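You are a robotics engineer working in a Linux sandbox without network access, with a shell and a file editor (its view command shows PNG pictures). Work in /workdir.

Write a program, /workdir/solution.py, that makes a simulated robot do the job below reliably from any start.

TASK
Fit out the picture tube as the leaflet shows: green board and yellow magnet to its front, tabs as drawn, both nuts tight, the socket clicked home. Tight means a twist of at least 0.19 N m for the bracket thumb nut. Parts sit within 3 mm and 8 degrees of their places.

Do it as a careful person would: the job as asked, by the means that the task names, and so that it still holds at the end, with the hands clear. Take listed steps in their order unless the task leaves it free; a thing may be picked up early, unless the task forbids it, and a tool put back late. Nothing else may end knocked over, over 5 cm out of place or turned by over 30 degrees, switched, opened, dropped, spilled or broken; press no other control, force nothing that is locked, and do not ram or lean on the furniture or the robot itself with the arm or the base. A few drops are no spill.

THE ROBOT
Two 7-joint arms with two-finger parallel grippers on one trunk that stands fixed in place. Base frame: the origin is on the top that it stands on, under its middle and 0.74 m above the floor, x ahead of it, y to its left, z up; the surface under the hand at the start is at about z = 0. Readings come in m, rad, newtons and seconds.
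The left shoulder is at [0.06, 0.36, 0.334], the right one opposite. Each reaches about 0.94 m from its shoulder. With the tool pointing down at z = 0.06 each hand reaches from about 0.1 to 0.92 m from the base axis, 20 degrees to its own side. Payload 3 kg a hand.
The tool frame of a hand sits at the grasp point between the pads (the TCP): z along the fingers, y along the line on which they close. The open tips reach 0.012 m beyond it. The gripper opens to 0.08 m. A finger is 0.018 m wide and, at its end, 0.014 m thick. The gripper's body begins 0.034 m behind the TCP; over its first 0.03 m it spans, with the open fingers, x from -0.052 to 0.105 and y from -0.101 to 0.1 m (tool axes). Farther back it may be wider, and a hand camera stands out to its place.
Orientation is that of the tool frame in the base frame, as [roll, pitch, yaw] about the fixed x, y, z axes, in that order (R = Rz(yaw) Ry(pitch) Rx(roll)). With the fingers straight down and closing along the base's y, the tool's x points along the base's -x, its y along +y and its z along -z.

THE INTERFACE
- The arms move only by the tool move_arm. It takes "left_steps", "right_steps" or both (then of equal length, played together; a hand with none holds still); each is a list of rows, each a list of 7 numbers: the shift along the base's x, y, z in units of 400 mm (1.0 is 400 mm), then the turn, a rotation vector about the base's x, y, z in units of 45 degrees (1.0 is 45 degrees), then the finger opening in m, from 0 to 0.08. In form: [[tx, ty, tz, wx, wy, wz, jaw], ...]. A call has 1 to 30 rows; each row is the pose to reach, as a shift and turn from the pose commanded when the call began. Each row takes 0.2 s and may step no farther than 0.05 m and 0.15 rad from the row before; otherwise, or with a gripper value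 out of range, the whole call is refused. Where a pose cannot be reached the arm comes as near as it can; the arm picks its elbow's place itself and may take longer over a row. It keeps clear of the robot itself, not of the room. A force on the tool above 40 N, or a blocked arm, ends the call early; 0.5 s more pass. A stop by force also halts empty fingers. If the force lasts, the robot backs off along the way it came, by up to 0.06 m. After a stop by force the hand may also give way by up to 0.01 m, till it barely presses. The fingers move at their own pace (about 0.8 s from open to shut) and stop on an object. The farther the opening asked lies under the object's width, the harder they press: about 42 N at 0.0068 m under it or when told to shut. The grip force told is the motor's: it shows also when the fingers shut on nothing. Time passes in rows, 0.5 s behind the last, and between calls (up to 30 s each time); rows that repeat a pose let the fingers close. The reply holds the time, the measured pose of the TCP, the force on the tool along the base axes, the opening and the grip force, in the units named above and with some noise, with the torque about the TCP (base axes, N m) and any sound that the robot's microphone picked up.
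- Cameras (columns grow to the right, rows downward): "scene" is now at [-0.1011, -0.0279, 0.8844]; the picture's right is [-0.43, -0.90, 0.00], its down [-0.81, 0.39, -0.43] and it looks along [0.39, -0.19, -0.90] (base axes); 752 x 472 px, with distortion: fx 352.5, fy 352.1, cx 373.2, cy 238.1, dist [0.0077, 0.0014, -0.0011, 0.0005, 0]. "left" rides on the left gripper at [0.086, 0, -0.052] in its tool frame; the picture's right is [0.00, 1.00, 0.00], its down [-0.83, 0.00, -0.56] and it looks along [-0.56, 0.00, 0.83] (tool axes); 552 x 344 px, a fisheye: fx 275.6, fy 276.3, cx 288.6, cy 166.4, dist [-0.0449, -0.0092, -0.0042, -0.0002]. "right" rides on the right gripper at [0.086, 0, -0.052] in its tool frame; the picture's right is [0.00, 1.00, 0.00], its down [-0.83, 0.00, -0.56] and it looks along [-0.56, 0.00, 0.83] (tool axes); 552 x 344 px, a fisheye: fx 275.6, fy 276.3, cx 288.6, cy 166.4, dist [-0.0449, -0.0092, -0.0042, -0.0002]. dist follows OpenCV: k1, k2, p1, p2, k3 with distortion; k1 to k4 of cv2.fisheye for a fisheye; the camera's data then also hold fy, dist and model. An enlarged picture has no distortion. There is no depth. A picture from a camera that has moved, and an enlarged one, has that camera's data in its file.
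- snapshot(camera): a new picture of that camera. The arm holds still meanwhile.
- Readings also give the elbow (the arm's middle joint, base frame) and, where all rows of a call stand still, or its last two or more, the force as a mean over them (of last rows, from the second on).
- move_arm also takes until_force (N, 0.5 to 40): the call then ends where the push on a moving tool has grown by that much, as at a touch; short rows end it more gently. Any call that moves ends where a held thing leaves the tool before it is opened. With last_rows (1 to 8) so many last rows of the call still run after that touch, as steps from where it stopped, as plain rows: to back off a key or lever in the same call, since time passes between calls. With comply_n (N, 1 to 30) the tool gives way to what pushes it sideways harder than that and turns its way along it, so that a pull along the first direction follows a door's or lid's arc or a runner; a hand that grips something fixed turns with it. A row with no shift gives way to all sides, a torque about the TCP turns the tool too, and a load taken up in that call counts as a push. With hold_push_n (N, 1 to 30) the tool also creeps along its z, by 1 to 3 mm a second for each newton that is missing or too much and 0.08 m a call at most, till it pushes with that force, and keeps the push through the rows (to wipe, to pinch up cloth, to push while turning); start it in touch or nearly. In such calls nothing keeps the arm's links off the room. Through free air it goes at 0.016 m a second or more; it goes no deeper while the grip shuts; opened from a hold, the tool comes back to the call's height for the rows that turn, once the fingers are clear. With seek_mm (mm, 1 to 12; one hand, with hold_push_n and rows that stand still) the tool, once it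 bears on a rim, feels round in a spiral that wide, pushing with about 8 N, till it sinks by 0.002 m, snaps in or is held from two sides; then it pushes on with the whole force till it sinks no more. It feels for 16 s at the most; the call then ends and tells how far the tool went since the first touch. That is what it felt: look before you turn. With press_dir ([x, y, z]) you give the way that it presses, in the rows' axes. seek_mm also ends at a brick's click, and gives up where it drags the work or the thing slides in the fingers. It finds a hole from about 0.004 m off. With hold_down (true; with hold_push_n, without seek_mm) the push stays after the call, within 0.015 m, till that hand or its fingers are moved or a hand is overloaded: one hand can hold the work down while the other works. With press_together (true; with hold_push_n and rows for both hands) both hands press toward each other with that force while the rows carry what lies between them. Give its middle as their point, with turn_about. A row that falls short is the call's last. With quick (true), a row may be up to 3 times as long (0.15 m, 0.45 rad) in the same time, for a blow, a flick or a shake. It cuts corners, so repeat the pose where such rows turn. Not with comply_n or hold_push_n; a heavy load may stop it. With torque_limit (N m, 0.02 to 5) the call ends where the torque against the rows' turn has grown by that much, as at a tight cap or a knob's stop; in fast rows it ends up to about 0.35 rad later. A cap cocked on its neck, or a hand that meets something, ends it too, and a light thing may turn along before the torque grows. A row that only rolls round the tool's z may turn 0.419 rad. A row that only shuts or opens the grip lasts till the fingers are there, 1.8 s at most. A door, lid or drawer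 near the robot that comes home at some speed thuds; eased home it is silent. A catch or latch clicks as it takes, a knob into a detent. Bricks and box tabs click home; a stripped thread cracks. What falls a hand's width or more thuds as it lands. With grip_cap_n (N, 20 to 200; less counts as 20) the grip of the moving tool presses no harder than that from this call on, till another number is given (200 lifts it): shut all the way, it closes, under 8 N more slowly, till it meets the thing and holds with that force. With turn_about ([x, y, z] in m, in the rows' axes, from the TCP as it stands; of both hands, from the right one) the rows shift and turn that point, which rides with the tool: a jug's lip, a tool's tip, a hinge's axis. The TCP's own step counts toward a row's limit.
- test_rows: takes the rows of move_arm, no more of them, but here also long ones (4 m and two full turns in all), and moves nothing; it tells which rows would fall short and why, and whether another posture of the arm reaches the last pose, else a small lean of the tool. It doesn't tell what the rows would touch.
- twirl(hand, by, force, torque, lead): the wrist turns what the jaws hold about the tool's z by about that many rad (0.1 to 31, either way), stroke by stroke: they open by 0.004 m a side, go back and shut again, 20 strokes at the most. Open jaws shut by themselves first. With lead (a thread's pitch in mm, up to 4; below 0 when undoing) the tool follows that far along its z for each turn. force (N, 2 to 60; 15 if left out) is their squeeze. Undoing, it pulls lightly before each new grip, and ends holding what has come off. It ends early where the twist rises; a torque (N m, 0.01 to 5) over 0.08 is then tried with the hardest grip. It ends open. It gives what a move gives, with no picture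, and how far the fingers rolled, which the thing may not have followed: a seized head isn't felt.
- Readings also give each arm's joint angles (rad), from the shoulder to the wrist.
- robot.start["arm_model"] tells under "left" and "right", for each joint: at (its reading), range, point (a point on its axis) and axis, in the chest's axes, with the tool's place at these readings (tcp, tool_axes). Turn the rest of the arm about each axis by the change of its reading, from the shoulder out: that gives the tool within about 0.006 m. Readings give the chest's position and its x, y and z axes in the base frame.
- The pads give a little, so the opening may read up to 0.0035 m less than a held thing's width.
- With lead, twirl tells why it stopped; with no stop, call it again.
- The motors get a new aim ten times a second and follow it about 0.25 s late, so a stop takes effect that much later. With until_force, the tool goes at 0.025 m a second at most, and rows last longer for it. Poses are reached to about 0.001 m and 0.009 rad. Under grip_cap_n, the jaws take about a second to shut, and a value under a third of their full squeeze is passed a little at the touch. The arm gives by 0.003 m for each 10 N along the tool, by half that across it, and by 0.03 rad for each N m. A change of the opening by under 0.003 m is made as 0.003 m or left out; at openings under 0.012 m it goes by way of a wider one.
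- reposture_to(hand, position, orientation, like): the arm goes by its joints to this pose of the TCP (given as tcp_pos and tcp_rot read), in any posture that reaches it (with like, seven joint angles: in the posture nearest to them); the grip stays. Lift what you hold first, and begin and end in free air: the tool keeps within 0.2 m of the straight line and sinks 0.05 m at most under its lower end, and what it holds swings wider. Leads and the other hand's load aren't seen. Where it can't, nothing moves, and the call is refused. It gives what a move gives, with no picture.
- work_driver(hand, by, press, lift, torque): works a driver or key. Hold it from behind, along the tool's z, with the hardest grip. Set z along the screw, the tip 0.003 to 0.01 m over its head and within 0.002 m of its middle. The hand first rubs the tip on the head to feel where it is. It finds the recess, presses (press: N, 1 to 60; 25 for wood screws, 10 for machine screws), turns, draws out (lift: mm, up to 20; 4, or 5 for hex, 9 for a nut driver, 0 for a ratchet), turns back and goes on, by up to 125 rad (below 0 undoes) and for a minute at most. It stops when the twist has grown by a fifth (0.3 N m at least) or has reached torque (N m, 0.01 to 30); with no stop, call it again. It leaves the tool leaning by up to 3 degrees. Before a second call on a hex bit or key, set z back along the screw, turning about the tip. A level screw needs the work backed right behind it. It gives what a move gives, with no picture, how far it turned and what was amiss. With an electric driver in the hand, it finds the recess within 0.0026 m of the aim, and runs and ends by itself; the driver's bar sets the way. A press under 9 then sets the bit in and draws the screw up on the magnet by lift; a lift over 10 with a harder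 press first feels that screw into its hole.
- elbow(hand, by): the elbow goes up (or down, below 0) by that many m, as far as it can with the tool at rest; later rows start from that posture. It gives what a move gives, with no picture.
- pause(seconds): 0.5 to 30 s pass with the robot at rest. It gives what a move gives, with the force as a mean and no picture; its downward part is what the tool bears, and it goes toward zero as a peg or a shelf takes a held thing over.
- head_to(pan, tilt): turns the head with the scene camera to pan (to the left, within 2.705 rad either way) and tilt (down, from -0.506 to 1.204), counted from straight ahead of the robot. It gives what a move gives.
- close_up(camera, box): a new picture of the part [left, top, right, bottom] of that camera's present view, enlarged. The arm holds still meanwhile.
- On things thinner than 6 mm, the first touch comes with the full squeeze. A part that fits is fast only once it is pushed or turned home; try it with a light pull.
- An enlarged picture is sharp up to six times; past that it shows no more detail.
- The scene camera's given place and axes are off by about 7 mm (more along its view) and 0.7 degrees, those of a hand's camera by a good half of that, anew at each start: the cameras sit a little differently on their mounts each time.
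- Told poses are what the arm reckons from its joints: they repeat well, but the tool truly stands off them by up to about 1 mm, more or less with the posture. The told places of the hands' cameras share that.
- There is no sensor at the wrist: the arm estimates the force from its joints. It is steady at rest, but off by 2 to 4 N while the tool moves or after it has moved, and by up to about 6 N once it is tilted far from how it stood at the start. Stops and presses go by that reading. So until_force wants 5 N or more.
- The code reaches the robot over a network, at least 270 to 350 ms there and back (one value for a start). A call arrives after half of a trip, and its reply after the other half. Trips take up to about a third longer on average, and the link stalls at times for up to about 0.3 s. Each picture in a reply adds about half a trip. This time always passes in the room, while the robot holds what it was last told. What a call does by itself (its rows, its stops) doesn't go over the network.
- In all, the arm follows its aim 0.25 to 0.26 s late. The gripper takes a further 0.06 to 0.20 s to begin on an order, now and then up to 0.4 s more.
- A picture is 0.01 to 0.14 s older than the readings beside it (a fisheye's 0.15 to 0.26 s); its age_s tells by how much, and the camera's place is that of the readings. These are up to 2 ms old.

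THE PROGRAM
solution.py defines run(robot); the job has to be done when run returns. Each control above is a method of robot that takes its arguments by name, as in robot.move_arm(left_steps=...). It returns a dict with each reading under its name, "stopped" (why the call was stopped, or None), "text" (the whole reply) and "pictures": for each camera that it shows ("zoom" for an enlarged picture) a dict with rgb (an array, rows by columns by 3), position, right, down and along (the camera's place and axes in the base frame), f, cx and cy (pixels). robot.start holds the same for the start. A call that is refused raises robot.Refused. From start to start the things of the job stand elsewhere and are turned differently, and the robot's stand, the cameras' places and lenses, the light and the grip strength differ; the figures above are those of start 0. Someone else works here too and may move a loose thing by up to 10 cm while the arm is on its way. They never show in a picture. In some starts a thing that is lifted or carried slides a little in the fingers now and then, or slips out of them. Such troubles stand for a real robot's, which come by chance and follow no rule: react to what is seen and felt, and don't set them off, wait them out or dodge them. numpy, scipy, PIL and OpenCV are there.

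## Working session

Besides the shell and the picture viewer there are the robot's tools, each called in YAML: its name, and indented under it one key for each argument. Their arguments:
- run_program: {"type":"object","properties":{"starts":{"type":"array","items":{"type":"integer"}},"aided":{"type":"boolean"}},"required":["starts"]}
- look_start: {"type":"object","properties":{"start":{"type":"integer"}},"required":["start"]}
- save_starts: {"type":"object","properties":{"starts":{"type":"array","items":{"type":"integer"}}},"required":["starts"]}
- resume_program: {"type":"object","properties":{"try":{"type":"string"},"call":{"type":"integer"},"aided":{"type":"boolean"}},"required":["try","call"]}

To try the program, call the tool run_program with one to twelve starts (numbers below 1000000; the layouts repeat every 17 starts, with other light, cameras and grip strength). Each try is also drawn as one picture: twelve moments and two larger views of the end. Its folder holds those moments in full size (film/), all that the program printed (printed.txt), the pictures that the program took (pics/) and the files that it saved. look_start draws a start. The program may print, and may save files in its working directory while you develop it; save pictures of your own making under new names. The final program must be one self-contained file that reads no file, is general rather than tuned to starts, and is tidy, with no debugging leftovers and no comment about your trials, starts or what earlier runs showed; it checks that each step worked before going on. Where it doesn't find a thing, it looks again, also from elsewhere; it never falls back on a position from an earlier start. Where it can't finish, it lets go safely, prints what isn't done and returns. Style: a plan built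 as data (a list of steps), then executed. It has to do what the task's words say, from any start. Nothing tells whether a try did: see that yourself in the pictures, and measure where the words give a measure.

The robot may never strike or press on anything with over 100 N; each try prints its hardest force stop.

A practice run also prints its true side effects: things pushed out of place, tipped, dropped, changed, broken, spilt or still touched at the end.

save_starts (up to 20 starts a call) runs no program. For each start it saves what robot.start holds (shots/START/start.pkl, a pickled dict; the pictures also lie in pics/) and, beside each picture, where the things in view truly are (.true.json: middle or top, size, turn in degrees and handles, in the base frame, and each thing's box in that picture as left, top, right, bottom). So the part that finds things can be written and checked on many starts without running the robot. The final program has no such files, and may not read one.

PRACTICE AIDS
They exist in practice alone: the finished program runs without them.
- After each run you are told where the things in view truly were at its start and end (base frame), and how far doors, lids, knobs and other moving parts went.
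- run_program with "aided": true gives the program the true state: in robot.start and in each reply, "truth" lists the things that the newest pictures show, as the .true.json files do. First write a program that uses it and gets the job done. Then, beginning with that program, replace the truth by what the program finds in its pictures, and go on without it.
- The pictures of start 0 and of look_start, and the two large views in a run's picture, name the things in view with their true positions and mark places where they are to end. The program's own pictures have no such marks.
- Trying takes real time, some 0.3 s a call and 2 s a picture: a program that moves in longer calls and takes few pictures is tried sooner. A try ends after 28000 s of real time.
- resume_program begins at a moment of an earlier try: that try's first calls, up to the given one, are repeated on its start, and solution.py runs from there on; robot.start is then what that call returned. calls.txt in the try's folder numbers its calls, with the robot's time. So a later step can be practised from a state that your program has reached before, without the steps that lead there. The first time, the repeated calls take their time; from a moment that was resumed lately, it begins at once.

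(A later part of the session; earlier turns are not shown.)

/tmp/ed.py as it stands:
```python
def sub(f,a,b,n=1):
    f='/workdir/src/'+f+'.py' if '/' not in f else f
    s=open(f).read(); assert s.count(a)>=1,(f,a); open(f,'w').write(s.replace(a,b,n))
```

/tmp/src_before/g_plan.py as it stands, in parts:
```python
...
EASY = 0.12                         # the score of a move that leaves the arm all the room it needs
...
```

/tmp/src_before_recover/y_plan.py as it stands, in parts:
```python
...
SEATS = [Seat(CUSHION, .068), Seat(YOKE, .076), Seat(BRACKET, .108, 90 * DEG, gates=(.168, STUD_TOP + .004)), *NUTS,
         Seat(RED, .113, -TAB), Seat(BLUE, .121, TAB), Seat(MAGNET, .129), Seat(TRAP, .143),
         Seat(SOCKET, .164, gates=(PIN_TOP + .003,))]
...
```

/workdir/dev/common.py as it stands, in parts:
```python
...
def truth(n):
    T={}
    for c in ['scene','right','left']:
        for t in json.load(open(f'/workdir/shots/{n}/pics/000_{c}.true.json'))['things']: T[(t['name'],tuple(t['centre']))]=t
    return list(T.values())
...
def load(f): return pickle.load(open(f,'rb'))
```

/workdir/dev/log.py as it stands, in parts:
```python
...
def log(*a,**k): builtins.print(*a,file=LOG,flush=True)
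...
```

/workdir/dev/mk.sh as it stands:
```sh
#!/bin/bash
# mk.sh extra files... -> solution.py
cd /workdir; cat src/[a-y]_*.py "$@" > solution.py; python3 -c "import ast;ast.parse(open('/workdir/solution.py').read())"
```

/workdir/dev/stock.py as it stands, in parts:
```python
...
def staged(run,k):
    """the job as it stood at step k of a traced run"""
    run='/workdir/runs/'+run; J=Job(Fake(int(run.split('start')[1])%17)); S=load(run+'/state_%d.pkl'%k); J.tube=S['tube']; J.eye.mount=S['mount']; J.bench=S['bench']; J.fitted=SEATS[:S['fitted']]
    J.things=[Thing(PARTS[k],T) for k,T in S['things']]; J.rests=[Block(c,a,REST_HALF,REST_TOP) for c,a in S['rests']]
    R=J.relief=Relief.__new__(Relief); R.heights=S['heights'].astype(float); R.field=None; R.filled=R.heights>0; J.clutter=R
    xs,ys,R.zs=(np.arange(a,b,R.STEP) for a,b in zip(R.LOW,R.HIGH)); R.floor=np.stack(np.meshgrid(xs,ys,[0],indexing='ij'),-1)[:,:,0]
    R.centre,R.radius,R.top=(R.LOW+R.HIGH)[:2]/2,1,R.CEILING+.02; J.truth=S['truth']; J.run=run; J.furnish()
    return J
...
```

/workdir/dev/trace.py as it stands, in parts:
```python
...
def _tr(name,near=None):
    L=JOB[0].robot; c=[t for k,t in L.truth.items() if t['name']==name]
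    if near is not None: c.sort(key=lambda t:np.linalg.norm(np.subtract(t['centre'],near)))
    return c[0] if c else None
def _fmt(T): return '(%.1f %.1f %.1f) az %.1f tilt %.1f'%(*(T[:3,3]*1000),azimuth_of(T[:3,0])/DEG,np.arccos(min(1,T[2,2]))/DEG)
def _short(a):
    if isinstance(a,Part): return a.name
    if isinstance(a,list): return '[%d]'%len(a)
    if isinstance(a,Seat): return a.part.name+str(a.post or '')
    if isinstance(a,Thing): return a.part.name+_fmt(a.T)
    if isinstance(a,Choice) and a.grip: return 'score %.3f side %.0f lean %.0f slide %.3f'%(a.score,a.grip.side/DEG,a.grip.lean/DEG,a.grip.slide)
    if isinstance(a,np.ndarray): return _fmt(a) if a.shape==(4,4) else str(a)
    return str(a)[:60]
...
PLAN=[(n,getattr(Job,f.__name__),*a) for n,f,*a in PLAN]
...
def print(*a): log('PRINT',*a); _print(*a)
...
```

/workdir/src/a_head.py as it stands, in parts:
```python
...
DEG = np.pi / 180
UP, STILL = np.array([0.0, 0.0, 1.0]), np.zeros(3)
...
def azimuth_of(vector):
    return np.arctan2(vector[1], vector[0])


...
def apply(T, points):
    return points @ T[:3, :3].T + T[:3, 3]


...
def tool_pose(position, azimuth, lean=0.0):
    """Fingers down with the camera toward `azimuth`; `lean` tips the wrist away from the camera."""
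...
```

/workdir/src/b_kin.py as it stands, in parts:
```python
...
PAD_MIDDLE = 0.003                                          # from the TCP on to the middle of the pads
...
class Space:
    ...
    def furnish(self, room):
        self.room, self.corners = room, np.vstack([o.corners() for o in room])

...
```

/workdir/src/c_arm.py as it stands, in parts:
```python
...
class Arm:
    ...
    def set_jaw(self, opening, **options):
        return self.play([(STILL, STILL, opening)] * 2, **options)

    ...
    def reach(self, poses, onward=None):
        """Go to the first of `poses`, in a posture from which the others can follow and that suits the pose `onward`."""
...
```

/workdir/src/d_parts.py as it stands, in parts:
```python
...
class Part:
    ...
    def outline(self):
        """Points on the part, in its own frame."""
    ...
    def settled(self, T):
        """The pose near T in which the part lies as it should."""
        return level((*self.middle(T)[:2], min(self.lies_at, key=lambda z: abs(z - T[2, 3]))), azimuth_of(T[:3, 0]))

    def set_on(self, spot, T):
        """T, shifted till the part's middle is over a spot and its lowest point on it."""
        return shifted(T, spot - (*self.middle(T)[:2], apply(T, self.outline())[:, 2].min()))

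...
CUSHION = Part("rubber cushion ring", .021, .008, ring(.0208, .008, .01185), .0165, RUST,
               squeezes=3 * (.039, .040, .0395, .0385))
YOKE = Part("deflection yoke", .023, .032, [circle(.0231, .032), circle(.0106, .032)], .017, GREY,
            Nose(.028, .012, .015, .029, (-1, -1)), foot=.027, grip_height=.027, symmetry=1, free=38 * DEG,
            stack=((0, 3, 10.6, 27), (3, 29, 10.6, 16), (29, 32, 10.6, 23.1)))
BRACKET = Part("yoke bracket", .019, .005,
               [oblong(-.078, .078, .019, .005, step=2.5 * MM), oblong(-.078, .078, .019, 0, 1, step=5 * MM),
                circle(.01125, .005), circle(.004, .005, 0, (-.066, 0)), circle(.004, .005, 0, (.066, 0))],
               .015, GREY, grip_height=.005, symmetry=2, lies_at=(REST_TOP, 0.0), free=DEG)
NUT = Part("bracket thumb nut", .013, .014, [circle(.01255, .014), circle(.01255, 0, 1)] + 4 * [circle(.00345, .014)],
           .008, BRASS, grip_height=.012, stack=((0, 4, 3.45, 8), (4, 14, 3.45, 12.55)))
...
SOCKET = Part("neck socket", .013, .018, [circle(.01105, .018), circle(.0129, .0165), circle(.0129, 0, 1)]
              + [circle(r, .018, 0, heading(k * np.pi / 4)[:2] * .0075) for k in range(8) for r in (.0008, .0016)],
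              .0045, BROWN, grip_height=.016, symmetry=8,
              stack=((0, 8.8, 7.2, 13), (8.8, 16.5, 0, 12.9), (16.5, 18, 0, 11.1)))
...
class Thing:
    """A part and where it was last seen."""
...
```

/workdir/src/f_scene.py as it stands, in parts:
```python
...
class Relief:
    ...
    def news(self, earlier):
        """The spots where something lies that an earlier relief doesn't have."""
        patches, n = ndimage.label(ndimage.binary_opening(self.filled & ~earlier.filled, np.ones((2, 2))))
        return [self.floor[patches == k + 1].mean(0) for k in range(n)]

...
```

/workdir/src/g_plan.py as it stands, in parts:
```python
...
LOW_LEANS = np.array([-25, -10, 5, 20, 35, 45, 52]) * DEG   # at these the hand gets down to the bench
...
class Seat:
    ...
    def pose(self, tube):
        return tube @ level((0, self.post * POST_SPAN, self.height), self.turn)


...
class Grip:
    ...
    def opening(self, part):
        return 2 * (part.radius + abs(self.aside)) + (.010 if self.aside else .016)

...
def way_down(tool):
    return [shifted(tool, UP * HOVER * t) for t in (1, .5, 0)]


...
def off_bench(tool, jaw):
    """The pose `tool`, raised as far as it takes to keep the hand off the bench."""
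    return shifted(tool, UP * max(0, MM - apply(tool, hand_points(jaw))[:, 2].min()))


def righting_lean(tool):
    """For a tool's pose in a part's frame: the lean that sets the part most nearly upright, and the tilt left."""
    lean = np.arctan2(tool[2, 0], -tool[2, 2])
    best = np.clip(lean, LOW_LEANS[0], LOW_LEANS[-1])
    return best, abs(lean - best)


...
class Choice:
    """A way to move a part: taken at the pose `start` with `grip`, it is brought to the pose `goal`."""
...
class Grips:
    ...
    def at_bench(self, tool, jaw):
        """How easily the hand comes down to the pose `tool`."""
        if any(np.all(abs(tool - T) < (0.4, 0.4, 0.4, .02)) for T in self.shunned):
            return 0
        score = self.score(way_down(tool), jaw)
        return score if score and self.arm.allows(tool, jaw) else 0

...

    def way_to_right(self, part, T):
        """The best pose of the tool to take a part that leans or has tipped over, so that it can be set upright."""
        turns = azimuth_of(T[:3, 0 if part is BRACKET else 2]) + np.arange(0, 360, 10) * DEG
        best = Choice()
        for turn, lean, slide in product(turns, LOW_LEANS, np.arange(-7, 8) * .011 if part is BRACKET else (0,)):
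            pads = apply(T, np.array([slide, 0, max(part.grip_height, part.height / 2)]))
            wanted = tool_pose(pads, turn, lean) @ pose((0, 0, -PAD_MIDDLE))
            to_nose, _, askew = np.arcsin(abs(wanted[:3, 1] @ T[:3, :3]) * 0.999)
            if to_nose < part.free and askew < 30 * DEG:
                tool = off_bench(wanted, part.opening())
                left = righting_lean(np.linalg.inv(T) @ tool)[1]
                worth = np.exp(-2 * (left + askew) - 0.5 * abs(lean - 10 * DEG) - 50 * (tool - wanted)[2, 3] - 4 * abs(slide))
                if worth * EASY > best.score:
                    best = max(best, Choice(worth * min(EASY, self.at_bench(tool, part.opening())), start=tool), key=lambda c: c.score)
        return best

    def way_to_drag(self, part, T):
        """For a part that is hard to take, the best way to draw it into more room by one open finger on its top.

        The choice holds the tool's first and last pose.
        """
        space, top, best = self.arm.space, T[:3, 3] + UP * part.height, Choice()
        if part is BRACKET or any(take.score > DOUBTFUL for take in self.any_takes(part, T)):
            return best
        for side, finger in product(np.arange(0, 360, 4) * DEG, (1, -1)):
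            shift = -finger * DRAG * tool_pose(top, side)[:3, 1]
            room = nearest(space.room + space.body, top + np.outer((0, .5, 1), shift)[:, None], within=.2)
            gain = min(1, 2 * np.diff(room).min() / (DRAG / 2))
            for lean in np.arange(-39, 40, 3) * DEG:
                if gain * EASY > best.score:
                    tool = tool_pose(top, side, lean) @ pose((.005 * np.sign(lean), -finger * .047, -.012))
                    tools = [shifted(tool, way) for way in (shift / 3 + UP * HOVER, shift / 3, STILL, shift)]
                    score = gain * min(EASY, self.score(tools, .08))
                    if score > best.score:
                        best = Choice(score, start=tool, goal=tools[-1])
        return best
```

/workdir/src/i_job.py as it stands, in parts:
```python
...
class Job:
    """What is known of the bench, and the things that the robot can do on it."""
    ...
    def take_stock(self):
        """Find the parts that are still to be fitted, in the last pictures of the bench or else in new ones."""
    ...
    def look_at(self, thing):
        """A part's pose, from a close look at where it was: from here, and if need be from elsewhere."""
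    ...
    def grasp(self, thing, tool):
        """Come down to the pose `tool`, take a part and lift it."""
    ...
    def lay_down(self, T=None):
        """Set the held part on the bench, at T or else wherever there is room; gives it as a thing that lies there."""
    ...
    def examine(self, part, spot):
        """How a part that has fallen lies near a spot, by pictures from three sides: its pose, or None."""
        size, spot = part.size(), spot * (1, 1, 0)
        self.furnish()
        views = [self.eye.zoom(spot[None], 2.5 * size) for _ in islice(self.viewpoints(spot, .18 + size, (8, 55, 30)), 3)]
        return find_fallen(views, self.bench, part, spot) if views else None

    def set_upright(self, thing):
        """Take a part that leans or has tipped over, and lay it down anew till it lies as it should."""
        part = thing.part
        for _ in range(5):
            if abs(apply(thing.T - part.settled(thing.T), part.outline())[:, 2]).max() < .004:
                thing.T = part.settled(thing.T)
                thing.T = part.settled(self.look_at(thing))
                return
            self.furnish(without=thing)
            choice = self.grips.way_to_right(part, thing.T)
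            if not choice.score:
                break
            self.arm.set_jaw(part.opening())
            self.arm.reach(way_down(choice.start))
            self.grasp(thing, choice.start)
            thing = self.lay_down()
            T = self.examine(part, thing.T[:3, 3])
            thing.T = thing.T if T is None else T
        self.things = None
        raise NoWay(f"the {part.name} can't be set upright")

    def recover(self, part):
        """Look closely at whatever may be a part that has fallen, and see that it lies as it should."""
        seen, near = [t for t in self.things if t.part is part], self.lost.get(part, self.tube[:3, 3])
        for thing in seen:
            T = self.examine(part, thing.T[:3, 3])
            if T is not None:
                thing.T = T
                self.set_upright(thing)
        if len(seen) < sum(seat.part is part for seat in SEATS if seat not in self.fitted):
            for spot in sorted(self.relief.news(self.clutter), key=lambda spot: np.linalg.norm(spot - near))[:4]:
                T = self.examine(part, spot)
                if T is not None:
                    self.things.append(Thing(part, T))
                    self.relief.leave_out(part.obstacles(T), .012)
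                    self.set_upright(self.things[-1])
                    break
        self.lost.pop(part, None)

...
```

```bash
cd /workdir; export OMP_NUM_THREADS=1; python3 - <<'E'
exec(open('/tmp/ed.py').read())
s=open('src/g_plan.py').read(); a=s.index('    def way_to_right(self'); b=s.index('    def way_to_drag(self')
s=s[:a]+'''    def way_to_right(self, part, T):
        """The best pose of the tool to take a part that leans or has tipped over, so that it can be set upright."""
        turns = azimuth_of(T[:3, 0 if part is BRACKET else 2]) + np.arange(0, 360, 5) * DEG
        slides = np.arange(-7, 8) * .011 if part is BRACKET else (0,)
        free, options = max(part.free, 12 * DEG), []
        for turn, lean in product(turns, LOW_LEANS):
            to_nose, _, askew = np.arcsin(0.999 * abs(tool_pose(STILL, turn, lean)[:3, 1] @ T[:3, :3]))
            for slide, aside in product(slides, (0, -.004, .004)) if to_nose < free and askew < 30 * DEG else ():
                pads = apply(T, np.array([slide, 0, max(part.grip_height, part.height / 2)]))
                tool = off_bench(tool_pose(pads, turn, lean) @ pose((0, aside, -PAD_MIDDLE)), part.opening())
                flaws = (2 * righting_lean(np.linalg.inv(T) @ tool)[1], 2 * askew, (to_nose / free) ** 2,
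                         0.5 * abs(lean - 10 * DEG), 50 * (tool[2, 3] - pads[2]), 4 * abs(slide), 50 * abs(aside))
                options.append((np.exp(-sum(flaws)), tool))
        best = Choice()
        for worth, tool in sorted(options, key=lambda option: -option[0]):
            score = worth * EASY > best.score and worth * min(EASY, self.at_bench(tool, part.opening()))
            if score > best.score:
                best = Choice(score, start=tool)
        return best

'''+s[b:]
open('src/g_plan.py','w').write(s)
E
python3 - <<'E'
exec(open('/workdir/dev/stock.py').read())
for run in ('/workdir/runs/070_start50','/workdir/runs/069_start1001'):
    T=load(run+'/bracket.pkl'); part=BRACKET; t=time.time()
    J=staged('065_'+run.split('_')[1],4); S=load(sorted(glob.glob(run+'/stock*.pkl'))[-1]); J.things=[Thing(PARTS[k],X) for k,X in S['things'] if np.linalg.norm(X[:2,3]-T[:2,3])>.02 and PARTS[k] not in (CUSHION,YOKE)]; J.tube=S['tube']; J.furnish()
    c=J.grips.way_to_right(part,T); print(run,T[:3,3],c.score,c.score and np.linalg.inv(T)@c.start,time.time()-t)
E
cat > dev/x4.py <<'E'

# ---------------------------------------------------------------- recovery test
def stock_again(job):
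    job.things=None; job.tiles=[]; missing=job.take_stock(); log('MISSING',[p.name for p in missing]); log('NEWS',job.relief.news(job.clutter))
def rec(job,part):
    if job.things is None: job.take_stock()
    t=max([t for t in job.robot.truth.values() if t['name']==part.name],key=lambda t:t['tilt']); job.lost[part]=np.array(t['centre'])+(.03,.03,.1)
    job.recover(part)
    log('RESULT',[_short(t) for t in job.things if t.part is part],[(t['centre'],t['yaw'],t['tilt']) for t in job.robot.truth.values() if t['name']==part.name])
_ff=find_fallen
def find_fallen(views,bench,part,spot):
    T=_ff(views,bench,part,spot); tr=_tr(part.name,spot); log('  -> fallen',len(views),T is not None and _fmt(T),'truth',tr and (tr['centre'],tr['yaw'],tr['tilt'])); return T
_r2=run
def run(robot):
    t=robot.start['time_s']; k=min(_ALL,key=lambda u:abs(u-t))
    PLAN[4:]=[('stock',stock_again)]+{332.3:[('s',rec,SOCKET),('b',rec,BRACKET)],450.7:[('n',rec,NUT)],327.6:[('b',rec,BRACKET),('fit',Job.fit,SEATS[2])]}[k]
    _r2(robot)
E
dev/mk.sh dev/log.py dev/trace.py dev/res.py dev/x4.py; cat /tmp/simA.txt
```

```text
/workdir/runs/070_start50 [ 0.243 -0.443  0.004] 0.020894533341816526 [[ 0.831 -0.087  0.55  -0.079]
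 [-0.209 -0.964  0.164 -0.002]
 [ 0.516 -0.251 -0.819  0.013]
 [ 0.     0.     0.     1.   ]] 9.46645975112915
/workdir/runs/069_start1001 [ 0.382 -0.432  0.01 ] 0.047811363992722365 [[ 0.96   0.172  0.222 -0.012]
 [ 0.168 -0.985  0.037 -0.   ]
 [ 0.225  0.002 -0.974  0.008]
 [ 0.     0.     0.     1.   ]] 5.496235132217407
```

resume_program:
  try: "065_start1014"
  call: 165
  aided: true

```text
start 1014: the program ran to its end; ended at 380 s after 31 calls; force stops 0; side effects: none; picture: runs/071_start1014/film.png
truly, at the start (base frame, m): rubber cushion ring middle [0.157, -0.099, 0.004], turned 14.0 degrees; deflection yoke middle [0.397, -0.2, 0.016], turned 121.0 degrees; yoke bracket middle [0.249, -0.482, 0.017], turned -4.0 degrees; red centring ring middle [0.405, -0.385, 0.004], turned 57.0 degrees; blue centring ring middle [0.417, -0.097, 0.004], turned 31.0 degrees; focus magnet middle [0.275, -0.048, 0.007], turned -100.0 degrees; ion trap middle [0.186, -0.036, 0.005], turned -62.0 degrees; bracket thumb nut middle [0.167, -0.555, 0.007], turned -102.0 degrees; bracket thumb nut middle [0.238, -0.57, 0.007], turned -74.0 degrees; neck socket middle [0.379, -0.446, 0.009], turned -141.0 degrees; picture tube leaflet middle [0.587, -0.318, 0.133], turned -92.0 degrees; picture tube middle [0.257, -0.35, 0.086], turned -90.0 degrees; bracket rest middle [0.249, -0.482, 0.007], turned -94.0 degrees; tall glass tube middle [0.229, -0.648, 0.053], turned -90.0 degrees; yellow coil can middle [0.177, -0.648, 0.037], turned -90.0 degrees; black metal tube middle [0.229, -0.698, 0.036], turned -90.0 degrees
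truly, at the end (base frame, m): rubber cushion ring middle [0.155, -0.097, 0.004], turned 15.0 degrees; deflection yoke middle [0.415, -0.197, 0.016], turned -180.0 degrees; yoke bracket middle [0.331, -0.453, 0.008], turned -88.0 degrees; red centring ring middle [0.375, -0.352, 0.004], turned 73.0 degrees; blue centring ring middle [0.454, -0.04, 0.004], turned 35.0 degrees; focus magnet middle [0.312, -0.115, 0.007], turned -130.0 degrees; ion trap middle [0.365, -0.599, 0.005], turned -51.0 degrees; bracket thumb nut middle [0.167, -0.555, 0.007], turned -102.0 degrees; bracket thumb nut middle [0.238, -0.57, 0.007], turned -74.0 degrees; neck socket middle [0.463, -0.458, 0.013], turned -65.0 degrees; chassis leaflet middle [0.413, -0.915, 0.133], turned -90.0 degrees; receiver chassis middle [0.11, -0.915, 0.054], turned -90.0 degrees; brown channel strip middle [0.324, 0.4, 0.039], turned -90.0 degrees; black metal tube middle [0.229, -0.698, 0.036], turned -90.0 degrees; turret leaflet middle [0.564, 0.28, 0.133], turned -90.0 degrees; red metal tube middle [0.177, -0.698, 0.036], turned -90.0 degrees
                                                            ~~~~^^^^^^^^^^^^^
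  File "solution.py", line 2133, in attempt
    return _attempt(job,name,*a)
  File "solution.py", line 2018, in attempt
    action(job, *arguments)
    ~~~~~~^^^^^^^^^^^^^^^^^
  File "solution.py", line 2161, in stock_again
    job.things=None; job.tiles=[]; missing=job.take_stock(); log('MISSING',[p.name for p in missing]); log('NEWS',job.relief.news(job.clutter))
                                                                                                                  ~~~~~~~~~~~~~~~^^^^^^^^^^^^^
  File "solution.py", line 1103, in news
    patches, n = ndimage.label(ndimage.binary_opening(self.filled & ~earlier.filled, np.ones((2, 2))))
                                                                     ^^^^^^^^^^^^^^
AttributeError: 'Relief' object has no attribute 'filled'. Did you mean: 'field'?
```

```bash
cd /workdir; cat /tmp/simA.txt; grep -v "  fit \|#.*\(repost\|snap\|close\)\|-> [a-z ]*(" runs/071_start1014/log.txt | sed -n '/MISSING/,$p' | cut -c1-190 | head -90
```

```text
13 n=11 L=6.9 bad=0 69s ['ring L1.2 x0.02 z0.36', 'brac L1.6 x0.12 z0.45'] []
2 n=13 L=8.3 bad=0 60s ['brac L1.1 x0.16 z0.42', 'ring L1.1 x0.26 z0.44'] []
MISSING ['neck socket']
Traceback (most recent call last):
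  File "solution.py", line 2136, in run
    try: _run(Logged(robot))
         ~~~~^^^^^^^^^^^^^^^
  File "solution.py", line 2028, in run
    if not attempt(job, *step):
           ~~~~~~~^^^^^^^^^^^^
  File "solution.py", line 2157, in attempt
    return True if k and not _S['first']<=k[0]<=_S['last'] else _att(job,name,*a)
                                                                ~~~~^^^^^^^^^^^^^
  File "solution.py", line 2133, in attempt
    return _attempt(job,name,*a)
  File "solution.py", line 2018, in attempt
    action(job, *arguments)
    ~~~~~~^^^^^^^^^^^^^^^^^
  File "solution.py", line 2161, in stock_again
    job.things=None; job.tiles=[]; missing=job.take_stock(); log('MISSING',[p.name for p in missing]); log('NEWS',job.relief.news(job.clutter))
                                                                                                                  ~~~~~~~~~~~~~~~^^^^^^^^^^^^^
  File "solution.py", line 1103, in news
    patches, n = ndimage.label(ndimage.binary_opening(self.filled & ~earlier.filled, np.ones((2, 2))))
                                                                     ^^^^^^^^^^^^^^
AttributeError: 'Relief' object has no attribute 'filled'. Did you mean: 'field'?
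```

```bash
cd /workdir; python3 dev/mkres.py 065_start1014:4::165 065_start1001:4::207 065_start50:4::162 && dev/mk.sh dev/log.py dev/trace.py dev/res.py dev/x4.py; cat > dev/sh.sh <<'E'
#!/bin/bash
# sh.sh RUN from-pattern nlines
grep -v "     fit \|#.*\(repost\|snap\|close\)\|-> [a-z ]*(\|REFUSED\|^free_spots\|^map_bench" /workdir/runs/$1/log.txt | sed -n "/$2/,\$p" | sed 's/ t=[0-9]* ([0-9.]*)//; s/Tz=[-0-9.]*//' | cut -c1-${4:-170} | head -${3:-80}
E
chmod +x dev/sh.sh
```

```text
065_start1014 call 165 time 332.3
065_start1001 call 207 time 450.7
065_start50 call 162 time 327.6
```

resume_program:
  try: "065_start1014"
  call: 165
  aided: true

```text
start 1014: the program ran to its end; ended at 881 s after 210 calls; force stops 0; side effects: none; picture: runs/072_start1014/film.png
truly, at the start (base frame, m): rubber cushion ring middle [0.157, -0.099, 0.004], turned 14.0 degrees; deflection yoke middle [0.397, -0.2, 0.016], turned 121.0 degrees; yoke bracket middle [0.249, -0.482, 0.017], turned -4.0 degrees; red centring ring middle [0.405, -0.385, 0.004], turned 57.0 degrees; blue centring ring middle [0.417, -0.097, 0.004], turned 31.0 degrees; focus magnet middle [0.275, -0.048, 0.007], turned -100.0 degrees; ion trap middle [0.186, -0.036, 0.005], turned -62.0 degrees; bracket thumb nut middle [0.167, -0.555, 0.007], turned -102.0 degrees; bracket thumb nut middle [0.238, -0.57, 0.007], turned -74.0 degrees; neck socket middle [0.379, -0.446, 0.009], turned -141.0 degrees; picture tube leaflet middle [0.587, -0.318, 0.133], turned -92.0 degrees; picture tube middle [0.257, -0.35, 0.086], turned -90.0 degrees; bracket rest middle [0.249, -0.482, 0.007], turned -94.0 degrees; tall glass tube middle [0.229, -0.648, 0.053], turned -90.0 degrees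; yellow coil can middle [0.177, -0.648, 0.037], turned -90.0 degrees; black metal tube middle [0.229, -0.698, 0.036], turned -90.0 degrees
truly, at the end (base frame, m): rubber cushion ring middle [0.155, -0.097, 0.004], turned 15.0 degrees; deflection yoke middle [0.415, -0.197, 0.016], turned -180.0 degrees; yoke bracket middle [0.371, -0.457, 0.003], turned -85.0 degrees; red centring ring middle [0.375, -0.352, 0.004], turned 73.0 degrees; blue centring ring middle [0.454, -0.04, 0.004], turned 35.0 degrees; focus magnet middle [0.312, -0.115, 0.007], turned -130.0 degrees; ion trap middle [0.365, -0.599, 0.005], turned -51.0 degrees; bracket thumb nut middle [0.167, -0.555, 0.007], turned -102.0 degrees; bracket thumb nut middle [0.238, -0.57, 0.007], turned -74.0 degrees; neck socket middle [0.24, -0.041, 0.009], turned -143.0 degrees; picture tube middle [0.257, -0.35, 0.086], turned -90.0 degrees; bracket rest middle [0.249, -0.482, 0.007], turned -94.0 degrees; picture tube leaflet middle [0.587, -0.318, 0.133], turned -92.0 degrees; tall glass tube middle [0.229, -0.648, 0.053], turned -90.0 degrees; yellow coil can middle [0.177, -0.648, 0.037], turned -90.0 degrees; tube shield middle [0.125, -0.648, 0.043], turned -90.0 degrees
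s: the neck socket isn't in the hand
b: the yoke bracket isn't in the hand
The picture tube is fitted out.
```

```bash
cd /workdir; cat /tmp/simA.txt; dev/sh.sh 072_start1014 MISSING 90
```

```text
13 n=11 L=6.9 bad=0 69s ['ring L1.2 x0.02 z0.36', 'brac L1.6 x0.12 z0.45'] []
2 n=13 L=8.3 bad=0 60s ['brac L1.1 x0.16 z0.42', 'ring L1.1 x0.26 z0.44'] []
1 n=12 L=7.0 bad=0 125s ['nut L1.3 x0.16 z0.31'] []
4 n=11 L=5.2 bad=0 136s [] []
8 n=13 L=6.9 bad=0 144s ['brac L0.9 x0.26 z0.41'] []
6 n=15 L=10.1 bad=0 87s ['ring L1.1 x0.26 z0.44', 'brac L1.6 x0.20 z0.41', 'ring L1.3 x0.08 z0.25'] []
MISSING ['neck socket']
NEWS [array([0.089 , 0.2903, 0.    ]), array([0.1225, 0.3275, 0.    ]), array([0.2206, 0.3685, 0.    ]), array([0.2225, 0.2175, 0.    ]), array([0.2375, 0.04  , 0.    ]),
STEP 5 s call 30
recover neck socket
examine neck socket [ 0.4625 -0.4586  0.    ]
  -> fallen 3 (454.5 -462.2 12.9) az 22.0 tilt 89.4 truth ([0.463, -0.458, 0.013], -65.0, 90)
set_upright neck socket(454.5 -462.2 12.9) az 22.0 tilt 89.4
   #43 move_a p=[0.429, -0.4512, 0.1076] w=0.0418 g=0 F=[1.3, -1.1, 0.3]  
grasp neck socket(454.5 -462.2 12.9) az 22.0 tilt 89.4 (466.9 -455.5 15.2) az -0.4 tilt 135.0
   #49 move_a p=[0.467, -0.4558, 0.0444] w=0.0418 g=0 F=[-2.0, 1.1, 0.0]  
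   #50 move_a p=[0.4673, -0.4556, 0.0159] w=0.0418 g=0 F=[0.0, -2.2, 1.0]  
   #51 move_a p=[0.4671, -0.4556, 0.0156] w=0.0293 g=24 F=[-0.1, -1.2, 0.6]  
PRINT s: the neck socket isn't in the hand
back_off
release
   #52 move_a p=[0.4671, -0.4556, 0.0156] w=0.0425 g=0 F=[-0.3, -1.1, 0.7]  
   #53 move_a p=[0.4672, -0.4551, 0.0803] w=0.0425 g=0 F=[-0.7, -0.6, 2.2]  
take_stock
look_round
   #54 move_a p=[0.4669, -0.4553, 0.08] w=0.0799 g=0 F=[-0.7, -0.4, 2.1]  
  cpu 80 s
recover neck socket
examine neck socket [ 0.4625 -0.4536  0.    ]
  -> fallen 3 (454.9 -457.9 13.3) az 20.8 tilt 89.8 truth ([0.464, -0.455, 0.013], -68.0, 90)
set_upright neck socket(454.9 -457.9 13.3) az 20.8 tilt 89.8
   #103 move_a p=[0.4295, -0.4459, 0.1077] w=0.0420 g=0 F=[0.6, -1.6, 0.3]  
grasp neck socket(454.9 -457.9 13.3) az 20.8 tilt 89.8 (467.6 -451.9 15.5) az 2.2 tilt 135.0
   #108 move_a p=[0.4677, -0.4522, 0.0454] w=0.0420 g=0 F=[-1.5, -2.3, 1.3]  
   #109 move_a p=[0.4677, -0.4519, 0.0157] w=0.0420 g=0 F=[0.0, -2.3, 2.1]  
   #110 move_a p=[0.4678, -0.4518, 0.0157] w=0.0252 g=25 F=[-0.2, -2.5, 2.0]  
   #111 move_a p=[0.4677, -0.452, 0.0755] w=0.0252 g=25 F=[-2.6, -0.3, -0.7]  
lay_down
place_to_lay
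   #117 move_a p=[0.2349, -0.0423, 0.0475] w=0.0252 g=25 F=[-2.2, 0.4, -2.0]  
   #118 move_a p=[0.2354, -0.0425, 0.0177] w=0.0252 g=25 F=[-1.7, 1.0, 3.0]  
release
   #119 move_a p=[0.2354, -0.0423, 0.0168] w=0.0420 g=0 F=[-2.3, 1.1, -0.7]  
   #120 move_a p=[0.2351, -0.0425, 0.0775] w=0.0420 g=0 F=[-2.5, 1.0, -1.5]  
examine neck socket [ 0.24 -0.04  0.  ]
  -> fallen 3 (242.0 -31.6 13.5) az 62.5 tilt 91.4 truth ([0.238, -0.038, 0.013], 152.0, 90)
   #127 move_a p=[0.2312, -0.0408, 0.112] w=0.0420 g=0 F=[1.3, 0.2, 0.3]  
grasp neck socket(242.0 -31.6 13.5) az 62.5 tilt 91.4 (233.8 -46.8 15.8) az -118.2 tilt 155.0
   #130 move_a p=[0.233, -0.0469, 0.0459] w=0.0420 g=0 F=[0.2, -1.6, 1.9]  
   #131 move_a p=[0.2342, -0.0461, 0.0157] w=0.0420 g=0 F=[-0.8, -0.5, 2.6]  
   #132 move_a p=[0.2341, -0.0461, 0.0156] w=0.0252 g=25 F=[-1.1, -0.3, 2.4]  
   #133 move_a p=[0.2344, -0.0464, 0.0751] w=0.0252 g=25 F=[1.4, -0.6, 0.0]  
lay_down
place_to_lay
   #137 move_a p=[0.2401, -0.0388, 0.0502] w=0.0252 g=25 F=[-3.1, 1.9, -0.2]  
   #138 move_a p=[0.2402, -0.0399, 0.02] w=0.0252 g=25 F=[-2.2, 0.7, -0.6]  
release
   #139 move_a p=[0.2403, -0.04, 0.02] w=0.0422 g=0 F=[-1.8, 0.6, -1.3]  
   #140 move_a p=[0.2405, -0.0406, 0.0806] w=0.0422 g=0 F=[-1.6, 1.9, -1.7]  
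examine neck socket [ 0.24 -0.04  0.  ]
  -> fallen 3 (240.2 -41.9 0.2) az 0.0 tilt 0.5 truth ([0.24, -0.041, 0.009], -143.0, 0)
look_at neck socket(240.3 -41.9 0.0) az 0.0 tilt 0.0
     sightings neck socket ['0.66 (240.3 -42.2 -0.1) az 36.4 tilt 0.0', '0.33 (237.1 -42.5 0.4) az 14.8 tilt 0.0']
RESULT ['neck socket(240.3 -42.2 0.0) az 36.4 tilt 0.0'] [([0.24, -0.041, 0.009], -143.0, 0)]
STEP 6 b call 147
recover yoke bracket
examine yoke bracket [ 0.3303 -0.454   0.    ]
  -> fallen 3 (329.5 -453.5 6.1) az 91.5 tilt 14.6 truth ([0.331, -0.453, 0.008], -88.0, 16)
set_upright yoke bracket(329.5 -453.5 6.1) az 91.5 tilt 14.6
   #158 move_a p=[0.3202, -0.4186, 0.1703] w=0.0542 g=0 F=[-0.8, -1.6, -0.4]  
grasp yoke bracket(329.5 -453.5 6.1) az 91.5 tilt 14.6 (332.8 -530.8 13.5) az 91.5 tilt 175.0
   #160 move_a p=[0.3327, -0.5307, 0.0304] w=0.0542 g=0 F=[-0.3, 1.5, -0.3]  
   #161 move_a p=[0.3333, -0.531, 0.0135] w=0.0542 g=0 F=[-1.4, 1.3, -0.1]  
   #162 move_a p=[0.3333, -0.5308, 0.0136] w=0.0372 g=25 F=[-1.2, 1.4, -0.3]  
   #163 move_a p=[0.3331, -0.5304, 0.0736] w=0.0204 g=0 F=[0.5, -0.8, 0.5]  stopped in row 2 (right hand): the held thing left the tool; the commanded pose is now the mea
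PRINT b: the yoke bracket isn't in the hand
back_off
release
   #164 move_a p=[0.3331, -0.5306, 0.0735] w=0.0540 g=0 F=[0.5, -0.9, 0.8]  
   #165 move_a p=[0.333, -0.5306, 0.093] w=0.0540 g=0 F=[0.4, -1.0, 1.5]  
take_stock
look_round
   #166 move_a p=[0.333, -0.5307, 0.093] w=0.0799 g=0 F=[0.4, -1.1, 1.4]  
  cpu 85 s
recover yoke bracket
examine yoke bracket [ 0.3703 -0.4575  0.    ]
  -> fallen 3 (370.1 -456.9 0.1) az 94.7 tilt 0.5 truth ([0.371, -0.457, 0.003], -85.0, 180)
set_upright yoke bracket(370.1 -456.9 0.1) az 94.7 tilt 0.5
look_at yoke bracket(370.1 -456.9 0.0) az 94.7 tilt 0.0
     sightings yoke bracket ['0.65 (370.3 -456.7 -0.8) az 94.7 tilt 0.0', '0.51 (370.1 -453.2 -3.0) az 94.7 tilt 0.0']
RESULT ['yoke bracket(370.3 -456.7 0.0) az 94.7 tilt 0.0'] [([0.371, -0.457, 0.003], -85.0, 180)]
PRINT The picture tube is fitted out.
```

```bash
cd /workdir; python3 - <<'E'
exec(open('/tmp/ed.py').read())
s=open('src/i_job.py').read(); a=s.index('    def set_upright('); b=s.index('    def recover(')
s=s[:a]+'''    def set_upright(self, thing):
        """Take a part that leans or has tipped over, and lay it down anew till it lies as it should."""
        part = thing.part
        for _ in range(5):
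            self.furnish(without=thing)
            choice = Choice() if part.lies_well(thing.T) else self.grips.way_to_right(part, thing.T)
            if not choice.score:
                break
            self.arm.set_jaw(part.opening())
            self.arm.reach(way_down(choice.start))
            self.grasp(thing, choice.start)
            thing = self.lay_down()
            T = self.examine(part, thing.T[:3, 3])
            thing.T = thing.T if T is None else T
        thing.T = part.settled(thing.T)
        thing.T = part.settled(self.look_at(thing))

'''+s[b:]
open('src/i_job.py','w').write(s)
sub('i_job',"np.linalg.norm(spot - near))[:4]:","np.linalg.norm(spot - near))[:6]:")
sub('d_parts','''    def set_on(self''','''    def lies_well(self, T):
        return abs(apply(T - self.settled(T), self.outline())[:, 2]).max() < .004

    def set_on(self''')
E
dev/mk.sh dev/log.py dev/trace.py dev/res.py dev/x4.py
```

```text
(no output)
```

resume_program:
  try: "065_start1001"
  call: 207
  aided: true

```text
start 1001: the program ran to its end; ended at 747 s after 128 calls; force stops 0; side effects: pt bracket was dropped, not set down; pt focus was dropped, not set down; pt yoke was dropped, not set down; picture: runs/073_start1001/film.png
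truly, at the start (base frame, m): rubber cushion ring middle [0.294, -0.23, 0.004], turned 54.0 degrees; deflection yoke middle [0.266, -0.306, 0.016], turned -91.0 degrees; yoke bracket middle [0.224, -0.584, 0.017], turned 7.0 degrees; red centring ring middle [0.306, -0.137, 0.004], turned -54.0 degrees; blue centring ring middle [0.366, -0.227, 0.004], turned 73.0 degrees; focus magnet middle [0.166, -0.137, 0.007], turned -115.0 degrees; ion trap middle [0.353, -0.296, 0.005], turned 81.0 degrees; bracket thumb nut middle [0.336, -0.581, 0.007], turned -172.0 degrees; bracket thumb nut middle [0.174, -0.661, 0.007], turned -92.0 degrees; neck socket middle [0.391, -0.546, 0.009], turned -86.0 degrees; picture tube middle [0.257, -0.45, 0.086], turned -90.0 degrees; turret leaflet middle [0.564, 0.18, 0.133], turned -90.0 degrees; picture tube leaflet middle [0.568, -0.4, 0.133], turned -103.0 degrees; bracket rest middle [0.224, -0.584, 0.007], turned -83.0 degrees; detent star middle [0.32, -0.04, 0.006], turned -90.0 degrees; tall glass tube middle [0.229, -0.748, 0.053], turned -90.0 degrees
truly, at the end (base frame, m): rubber cushion ring middle [0.244, -0.166, 0.004], turned 64.0 degrees; deflection yoke middle [0.407, -0.388, 0.016], turned -97.0 degrees; yoke bracket middle [0.381, -0.432, 0.013], turned 127.0 degrees; red centring ring middle [0.306, -0.137, 0.004], turned -54.0 degrees; blue centring ring middle [0.4, -0.147, 0.004], turned 81.0 degrees; focus magnet middle [0.375, -0.703, 0.007], turned -25.0 degrees; ion trap middle [0.399, -0.275, 0.005], turned 110.0 degrees; bracket thumb nut middle [0.259, -0.67, 0.007], turned 57.0 degrees; bracket thumb nut middle [0.379, -0.042, 0.007], turned 106.0 degrees; neck socket middle [0.41, -0.494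, 0.009], turned -29.0 degrees; tall glass tube middle [0.229, -0.748, 0.053], turned -90.0 degrees; yellow coil can middle [0.177, -0.748, 0.037], turned -90.0 degrees; bracket rest middle [0.225, -0.586, 0.007], turned -85.0 degrees; black metal tube middle [0.229, -0.798, 0.036], turned -90.0 degrees; red metal tube middle [0.177, -0.798, 0.036], turned -90.0 degrees; tube shield middle [0.125, -0.748, 0.043], turned -90.0 degrees
The picture tube is fitted out.
```

resume_program:
  try: "065_start50"
  call: 162
  aided: true

```text
start 50: the program ran to its end; ended at 683 s after 151 calls; force stops 0; side effects: none; picture: runs/074_start50/film.png
truly, at the start (base frame, m): rubber cushion ring middle [0.211, -0.224, 0.004], turned 96.0 degrees; deflection yoke middle [0.341, -0.207, 0.016], turned -11.0 degrees; yoke bracket middle [0.238, -0.493, 0.017], turned 1.0 degrees; red centring ring middle [0.087, -0.011, 0.004], turned -76.0 degrees; blue centring ring middle [0.137, -0.194, 0.004], turned 114.0 degrees; focus magnet middle [0.249, -0.037, 0.007], turned -99.0 degrees; ion trap middle [0.33, -0.124, 0.005], turned -153.0 degrees; bracket thumb nut middle [0.22, -0.573, 0.007], turned -60.0 degrees; bracket thumb nut middle [0.378, -0.442, 0.007], turned -87.0 degrees; neck socket middle [0.375, -0.579, 0.009], turned -58.0 degrees; picture tube middle [0.257, -0.35, 0.086], turned -90.0 degrees; bracket rest middle [0.238, -0.493, 0.007], turned -89.0 degrees; tall glass tube middle [0.229, -0.648, 0.053], turned -90.0 degrees; turret leaflet middle [0.564, 0.28, 0.133], turned -90.0 degrees; yellow coil can middle [0.177, -0.648, 0.037], turned -90.0 degrees; picture tube leaflet middle [0.585, -0.355, 0.133], turned -92.0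 degrees
truly, at the end (base frame, m): rubber cushion ring middle [0.258, -0.163, 0.004], turned 67.0 degrees; deflection yoke middle [0.361, -0.202, 0.016], turned 140.0 degrees; yoke bracket middle [0.257, -0.351, 0.111], turned -90.0 degrees; red centring ring middle [0.087, -0.011, 0.004], turned -76.0 degrees; blue centring ring middle [0.416, -0.336, 0.004], turned 89.0 degrees; focus magnet middle [0.194, -0.084, 0.007], turned -59.0 degrees; ion trap middle [0.381, -0.06, 0.005], turned 118.0 degrees; bracket thumb nut middle [0.22, -0.573, 0.007], turned -60.0 degrees; bracket thumb nut middle [0.422, -0.447, 0.007], turned 19.0 degrees; neck socket middle [0.38, -0.603, 0.009], turned -32.0 degrees; picture tube middle [0.257, -0.35, 0.086], turned -90.0 degrees; bracket rest middle [0.237, -0.495, 0.007], turned -92.0 degrees; picture tube leaflet middle [0.585, -0.355, 0.133], turned -92.0 degrees; brown channel strip middle [0.324, 0.4, 0.039], turned -90.0 degrees; turret leaflet middle [0.564, 0.28, 0.133], turned -90.0 degrees; green channel strip middle [0.324, 0.44, 0.039], turned -90.0 degrees
b: the yoke bracket isn't in the hand
The picture tube is fitted out.
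```

```bash
cd /workdir; dev/sh.sh 073_start1001 MISSING 200 | grep -v "#.*move_a.*\] *$" | head -50; dev/sh.sh 074_start50 MISSING 200 | grep -v "#.*move_a.*\] *$" | head -60
```

```text
MISSING ['neck socket']
NEWS [array([0.0836, 0.2845, 0.    ]), array([0.2796, 0.1183, 0.    ]), array([0.2225, 0.2775, 0.    ]), array([ 0.2475, -0.0625,  0.    ]), array([0.2525, 0.0075, 0.    
STEP 5 n call 30
recover bracket thumb nut
examine bracket thumb nut [ 0.2827 -0.5605  0.    ]
  -> fallen 3 (282.4 -560.8 13.1) az 180.0 tilt 178.7 truth ([0.282, -0.561, 0.007], 150.0, 180)
set_upright bracket thumb nut(282.4 -560.8 13.1) az 180.0 tilt 178.7
grasp bracket thumb nut(282.4 -560.8 13.1) az 180.0 tilt 178.7 (281.4 -561.9 15.2) az 45.1 tilt 145.0
lay_down
place_to_lay
   #52 move_a p=[0.374, -0.043, 0.0228] w=0.0244 g=26 F=[0.5, -0.2, 1.3]  stopped in row 10 (right hand): the force on the tool changed by as much as was asked; the comma
release
examine bracket thumb nut [ 0.38 -0.04  0.  ]
  -> fallen 3 (389.1 -34.3 -4.7) az -0.0 tilt 1.2 truth ([0.388, -0.035, 0.007], -44.0, 180)
grasp bracket thumb nut(389.1 -34.3 -4.7) az -0.0 tilt 1.2 (389.4 -34.1 12.7) az 178.3 tilt 175.0
lay_down
place_to_lay
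release
examine bracket thumb nut [ 0.38 -0.04  0.  ]
  -> fallen 3 (379.9 -39.9 13.6) az 180.0 tilt 179.4 truth ([0.379, -0.041, 0.013], -14.0, 180)
grasp bracket thumb nut(379.9 -39.9 13.6) az 180.0 tilt 179.4 (378.6 -40.2 14.8) az -175.7 tilt 155.0
lay_down
place_to_lay
release
examine bracket thumb nut [ 0.32 -0.22  0.  ]
  -> fallen 3 (326.1 -228.0 12.2) az 122.8 tilt 89.9 truth ([0.322, -0.222, 0.013], -151.0, 90)
grasp bracket thumb nut(326.1 -228.0 12.2) az 122.8 tilt 89.9 (319.6 -216.4 15.0) az 119.2 tilt 155.0
lay_down
place_to_lay
release
examine bracket thumb nut [ 0.38 -0.04  0.  ]
  -> fallen 3 (380.0 -41.5 -0.9) az -36.2 tilt 1.7 truth ([0.379, -0.042, 0.007], 106.0, 0)
look_at bracket thumb nut(380.0 -41.7 0.0) az -36.2 tilt 0.0
     sightings bracket thumb nut ['0.64 (380.3 -41.5 -0.4) az 0.0 tilt 0.0', '0.18 (372.7 -35.7 0.0) az 0.0 tilt 0.0']
examine bracket thumb nut [ 0.2594 -0.6696  0.    ]
  -> fallen 3 (260.0 -670.6 -0.3) az -180.0 tilt 0.5 truth ([0.259, -0.67, 0.007], 57.0, 0)
set_upright bracket thumb nut(260.0 -670.6 -0.3) az -180.0 tilt 0.5
look_at bracket thumb nut(260.0 -670.6 0.0) az -180.0 tilt 0.0
     sightings bracket thumb nut ['0.66 (259.7 -670.5 -0.5) az 0.0 tilt 0.0', '0.18 (255.0 -674.1 -0.2) az 0.0 tilt 0.0']
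RESULT ['bracket thumb nut(259.7 -670.5 0.0) az 0.0 tilt 0.0', 'bracket thumb nut(380.3 -41.5 0.0) az 0.0 tilt 0.0'] [([0.259, -0.67, 0.007], 57.0, 0), ([0.282, -0.561, 0
PRINT The picture tube is fitted out.
MISSING []
NEWS [array([0.0675, 0.2675, 0.    ]), array([0.0986, 0.2969, 0.    ]), array([0.1225, 0.3275, 0.    ]), array([0.2127, 0.3705, 0.    ]), array([0.2575, 0.2175, 0.    ]),
STEP 5 b call 32
recover yoke bracket
examine yoke bracket [ 0.2439 -0.4472  0.014 ]
  -> fallen 3 (243.2 -442.3 4.5) az 176.7 tilt 15.0 truth ([0.245, -0.443, 0.009], -4.0, 16)
set_upright yoke bracket(243.2 -442.3 4.5) az 176.7 tilt 15.0
grasp yoke bracket(243.2 -442.3 4.5) az 176.7 tilt 15.0 (321.8 -448.3 15.2) az 171.7 tilt 145.0
   #55 move_a p=[0.3214, -0.4486, 0.0601] w=0.0000 g=18 F=[-1.1, 0.8, -4.5]  stopped in row 2 (right hand): the held thing left the tool; the commanded pose is now the me
PRINT b: the yoke bracket isn't in the hand
back_off
release
take_stock
look_round
  cpu 59 s
recover yoke bracket
examine yoke bracket [ 0.236  -0.4493  0.    ]
  -> fallen 3 (236.4 -447.9 3.9) az 177.0 tilt 15.7 truth ([0.238, -0.448, 0.008], -4.0, 17)
set_upright yoke bracket(236.4 -447.9 3.9) az 177.0 tilt 15.7
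grasp yoke bracket(236.4 -447.9 3.9) az 177.0 tilt 15.7 (170.8 -449.9 13.4) az -3.0 tilt 170.0
lay_down
place_to_lay
release
examine yoke bracket [ 0.28 -0.04  0.  ]
  -> fallen 3 (281.9 -42.1 -2.2) az 61.3 tilt 0.4 truth ([0.282, -0.042, 0.003], -119.0, 0)
look_at yoke bracket(281.9 -42.1 0.0) az 61.3 tilt 0.0
     sightings yoke bracket ['0.71 (281.8 -41.7 -0.6) az 61.3 tilt 0.0', '0.45 (286.1 -34.9 -2.1) az 61.3 tilt 0.0']
RESULT ['yoke bracket(281.8 -41.7 0.0) az 61.3 tilt 0.0'] [([0.282, -0.042, 0.003], -119.0, 0)]
STEP 6 fit call 130
fit yoke bracket
fetch yoke bracket
ways yoke bracket yoke bracket(281.8 -41.7 0.0) az 61.3 tilt 0.0
pick yoke bracket(281.8 -41.7 0.0) az 61.3 tilt 0.0 score 0.113 side 0 lean 40 slide -0.072
approach yoke bracket(281.8 -41.7 0.0) az 61.3 tilt 0.0 (317.3 23.1 16.0) az -118.7 tilt 140.0 0.054 (255.5 -277.0 196.0) az -89.5 tilt 140.0
look_at yoke bracket(281.8 -41.7 0.0) az 61.3 tilt 0.0
     sightings yoke bracket ['0.69 (281.4 -42.6 -0.0) az 61.2 tilt 0.0', '0.51 (276.7 -50.8 -2.4) az 61.2 tilt 0.0']
grasp yoke bracket(281.4 -42.6 0.0) az -118.8 tilt 0.0 (317.0 22.2 16.0) az -118.8 tilt 140.0
  cpu 2 s
thread yoke bracket (256.1 -350.9 108.0) az -89.5 tilt 0.0 [0. 0.]
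gauge_hold
     sightings yoke bracket ['0.37 (303.4 -350.4 179.1) az 90.1 tilt 0.0', '0.32 (307.9 -350.3 179.1) az 93.7 tilt 0.0']
     sightings yoke bracket ['0.38 (303.7 -349.1 175.4) az 90.2 tilt 0.0', '0.33 (306.8 -349.0 175.4) az 93.3 tilt 0.0']
     sightings yoke bracket ['0.38 (304.1 -347.6 171.6) az 90.2 tilt 0.0', '0.34 (304.0 -339.6 171.9) az 90.2 tilt 0.0']
gauge_tube
   #146 move_a p=[0.2579, -0.2757, 0.1244] w=0.0375 g=26 F=[0.4, 1.2, 2.4]  stopped in row 10 (right hand): the force on the tool changed by as much as was asked; the com
release
inspect yoke bracket
sight yoke bracket [1]
PRINT The picture tube is fitted out.
```

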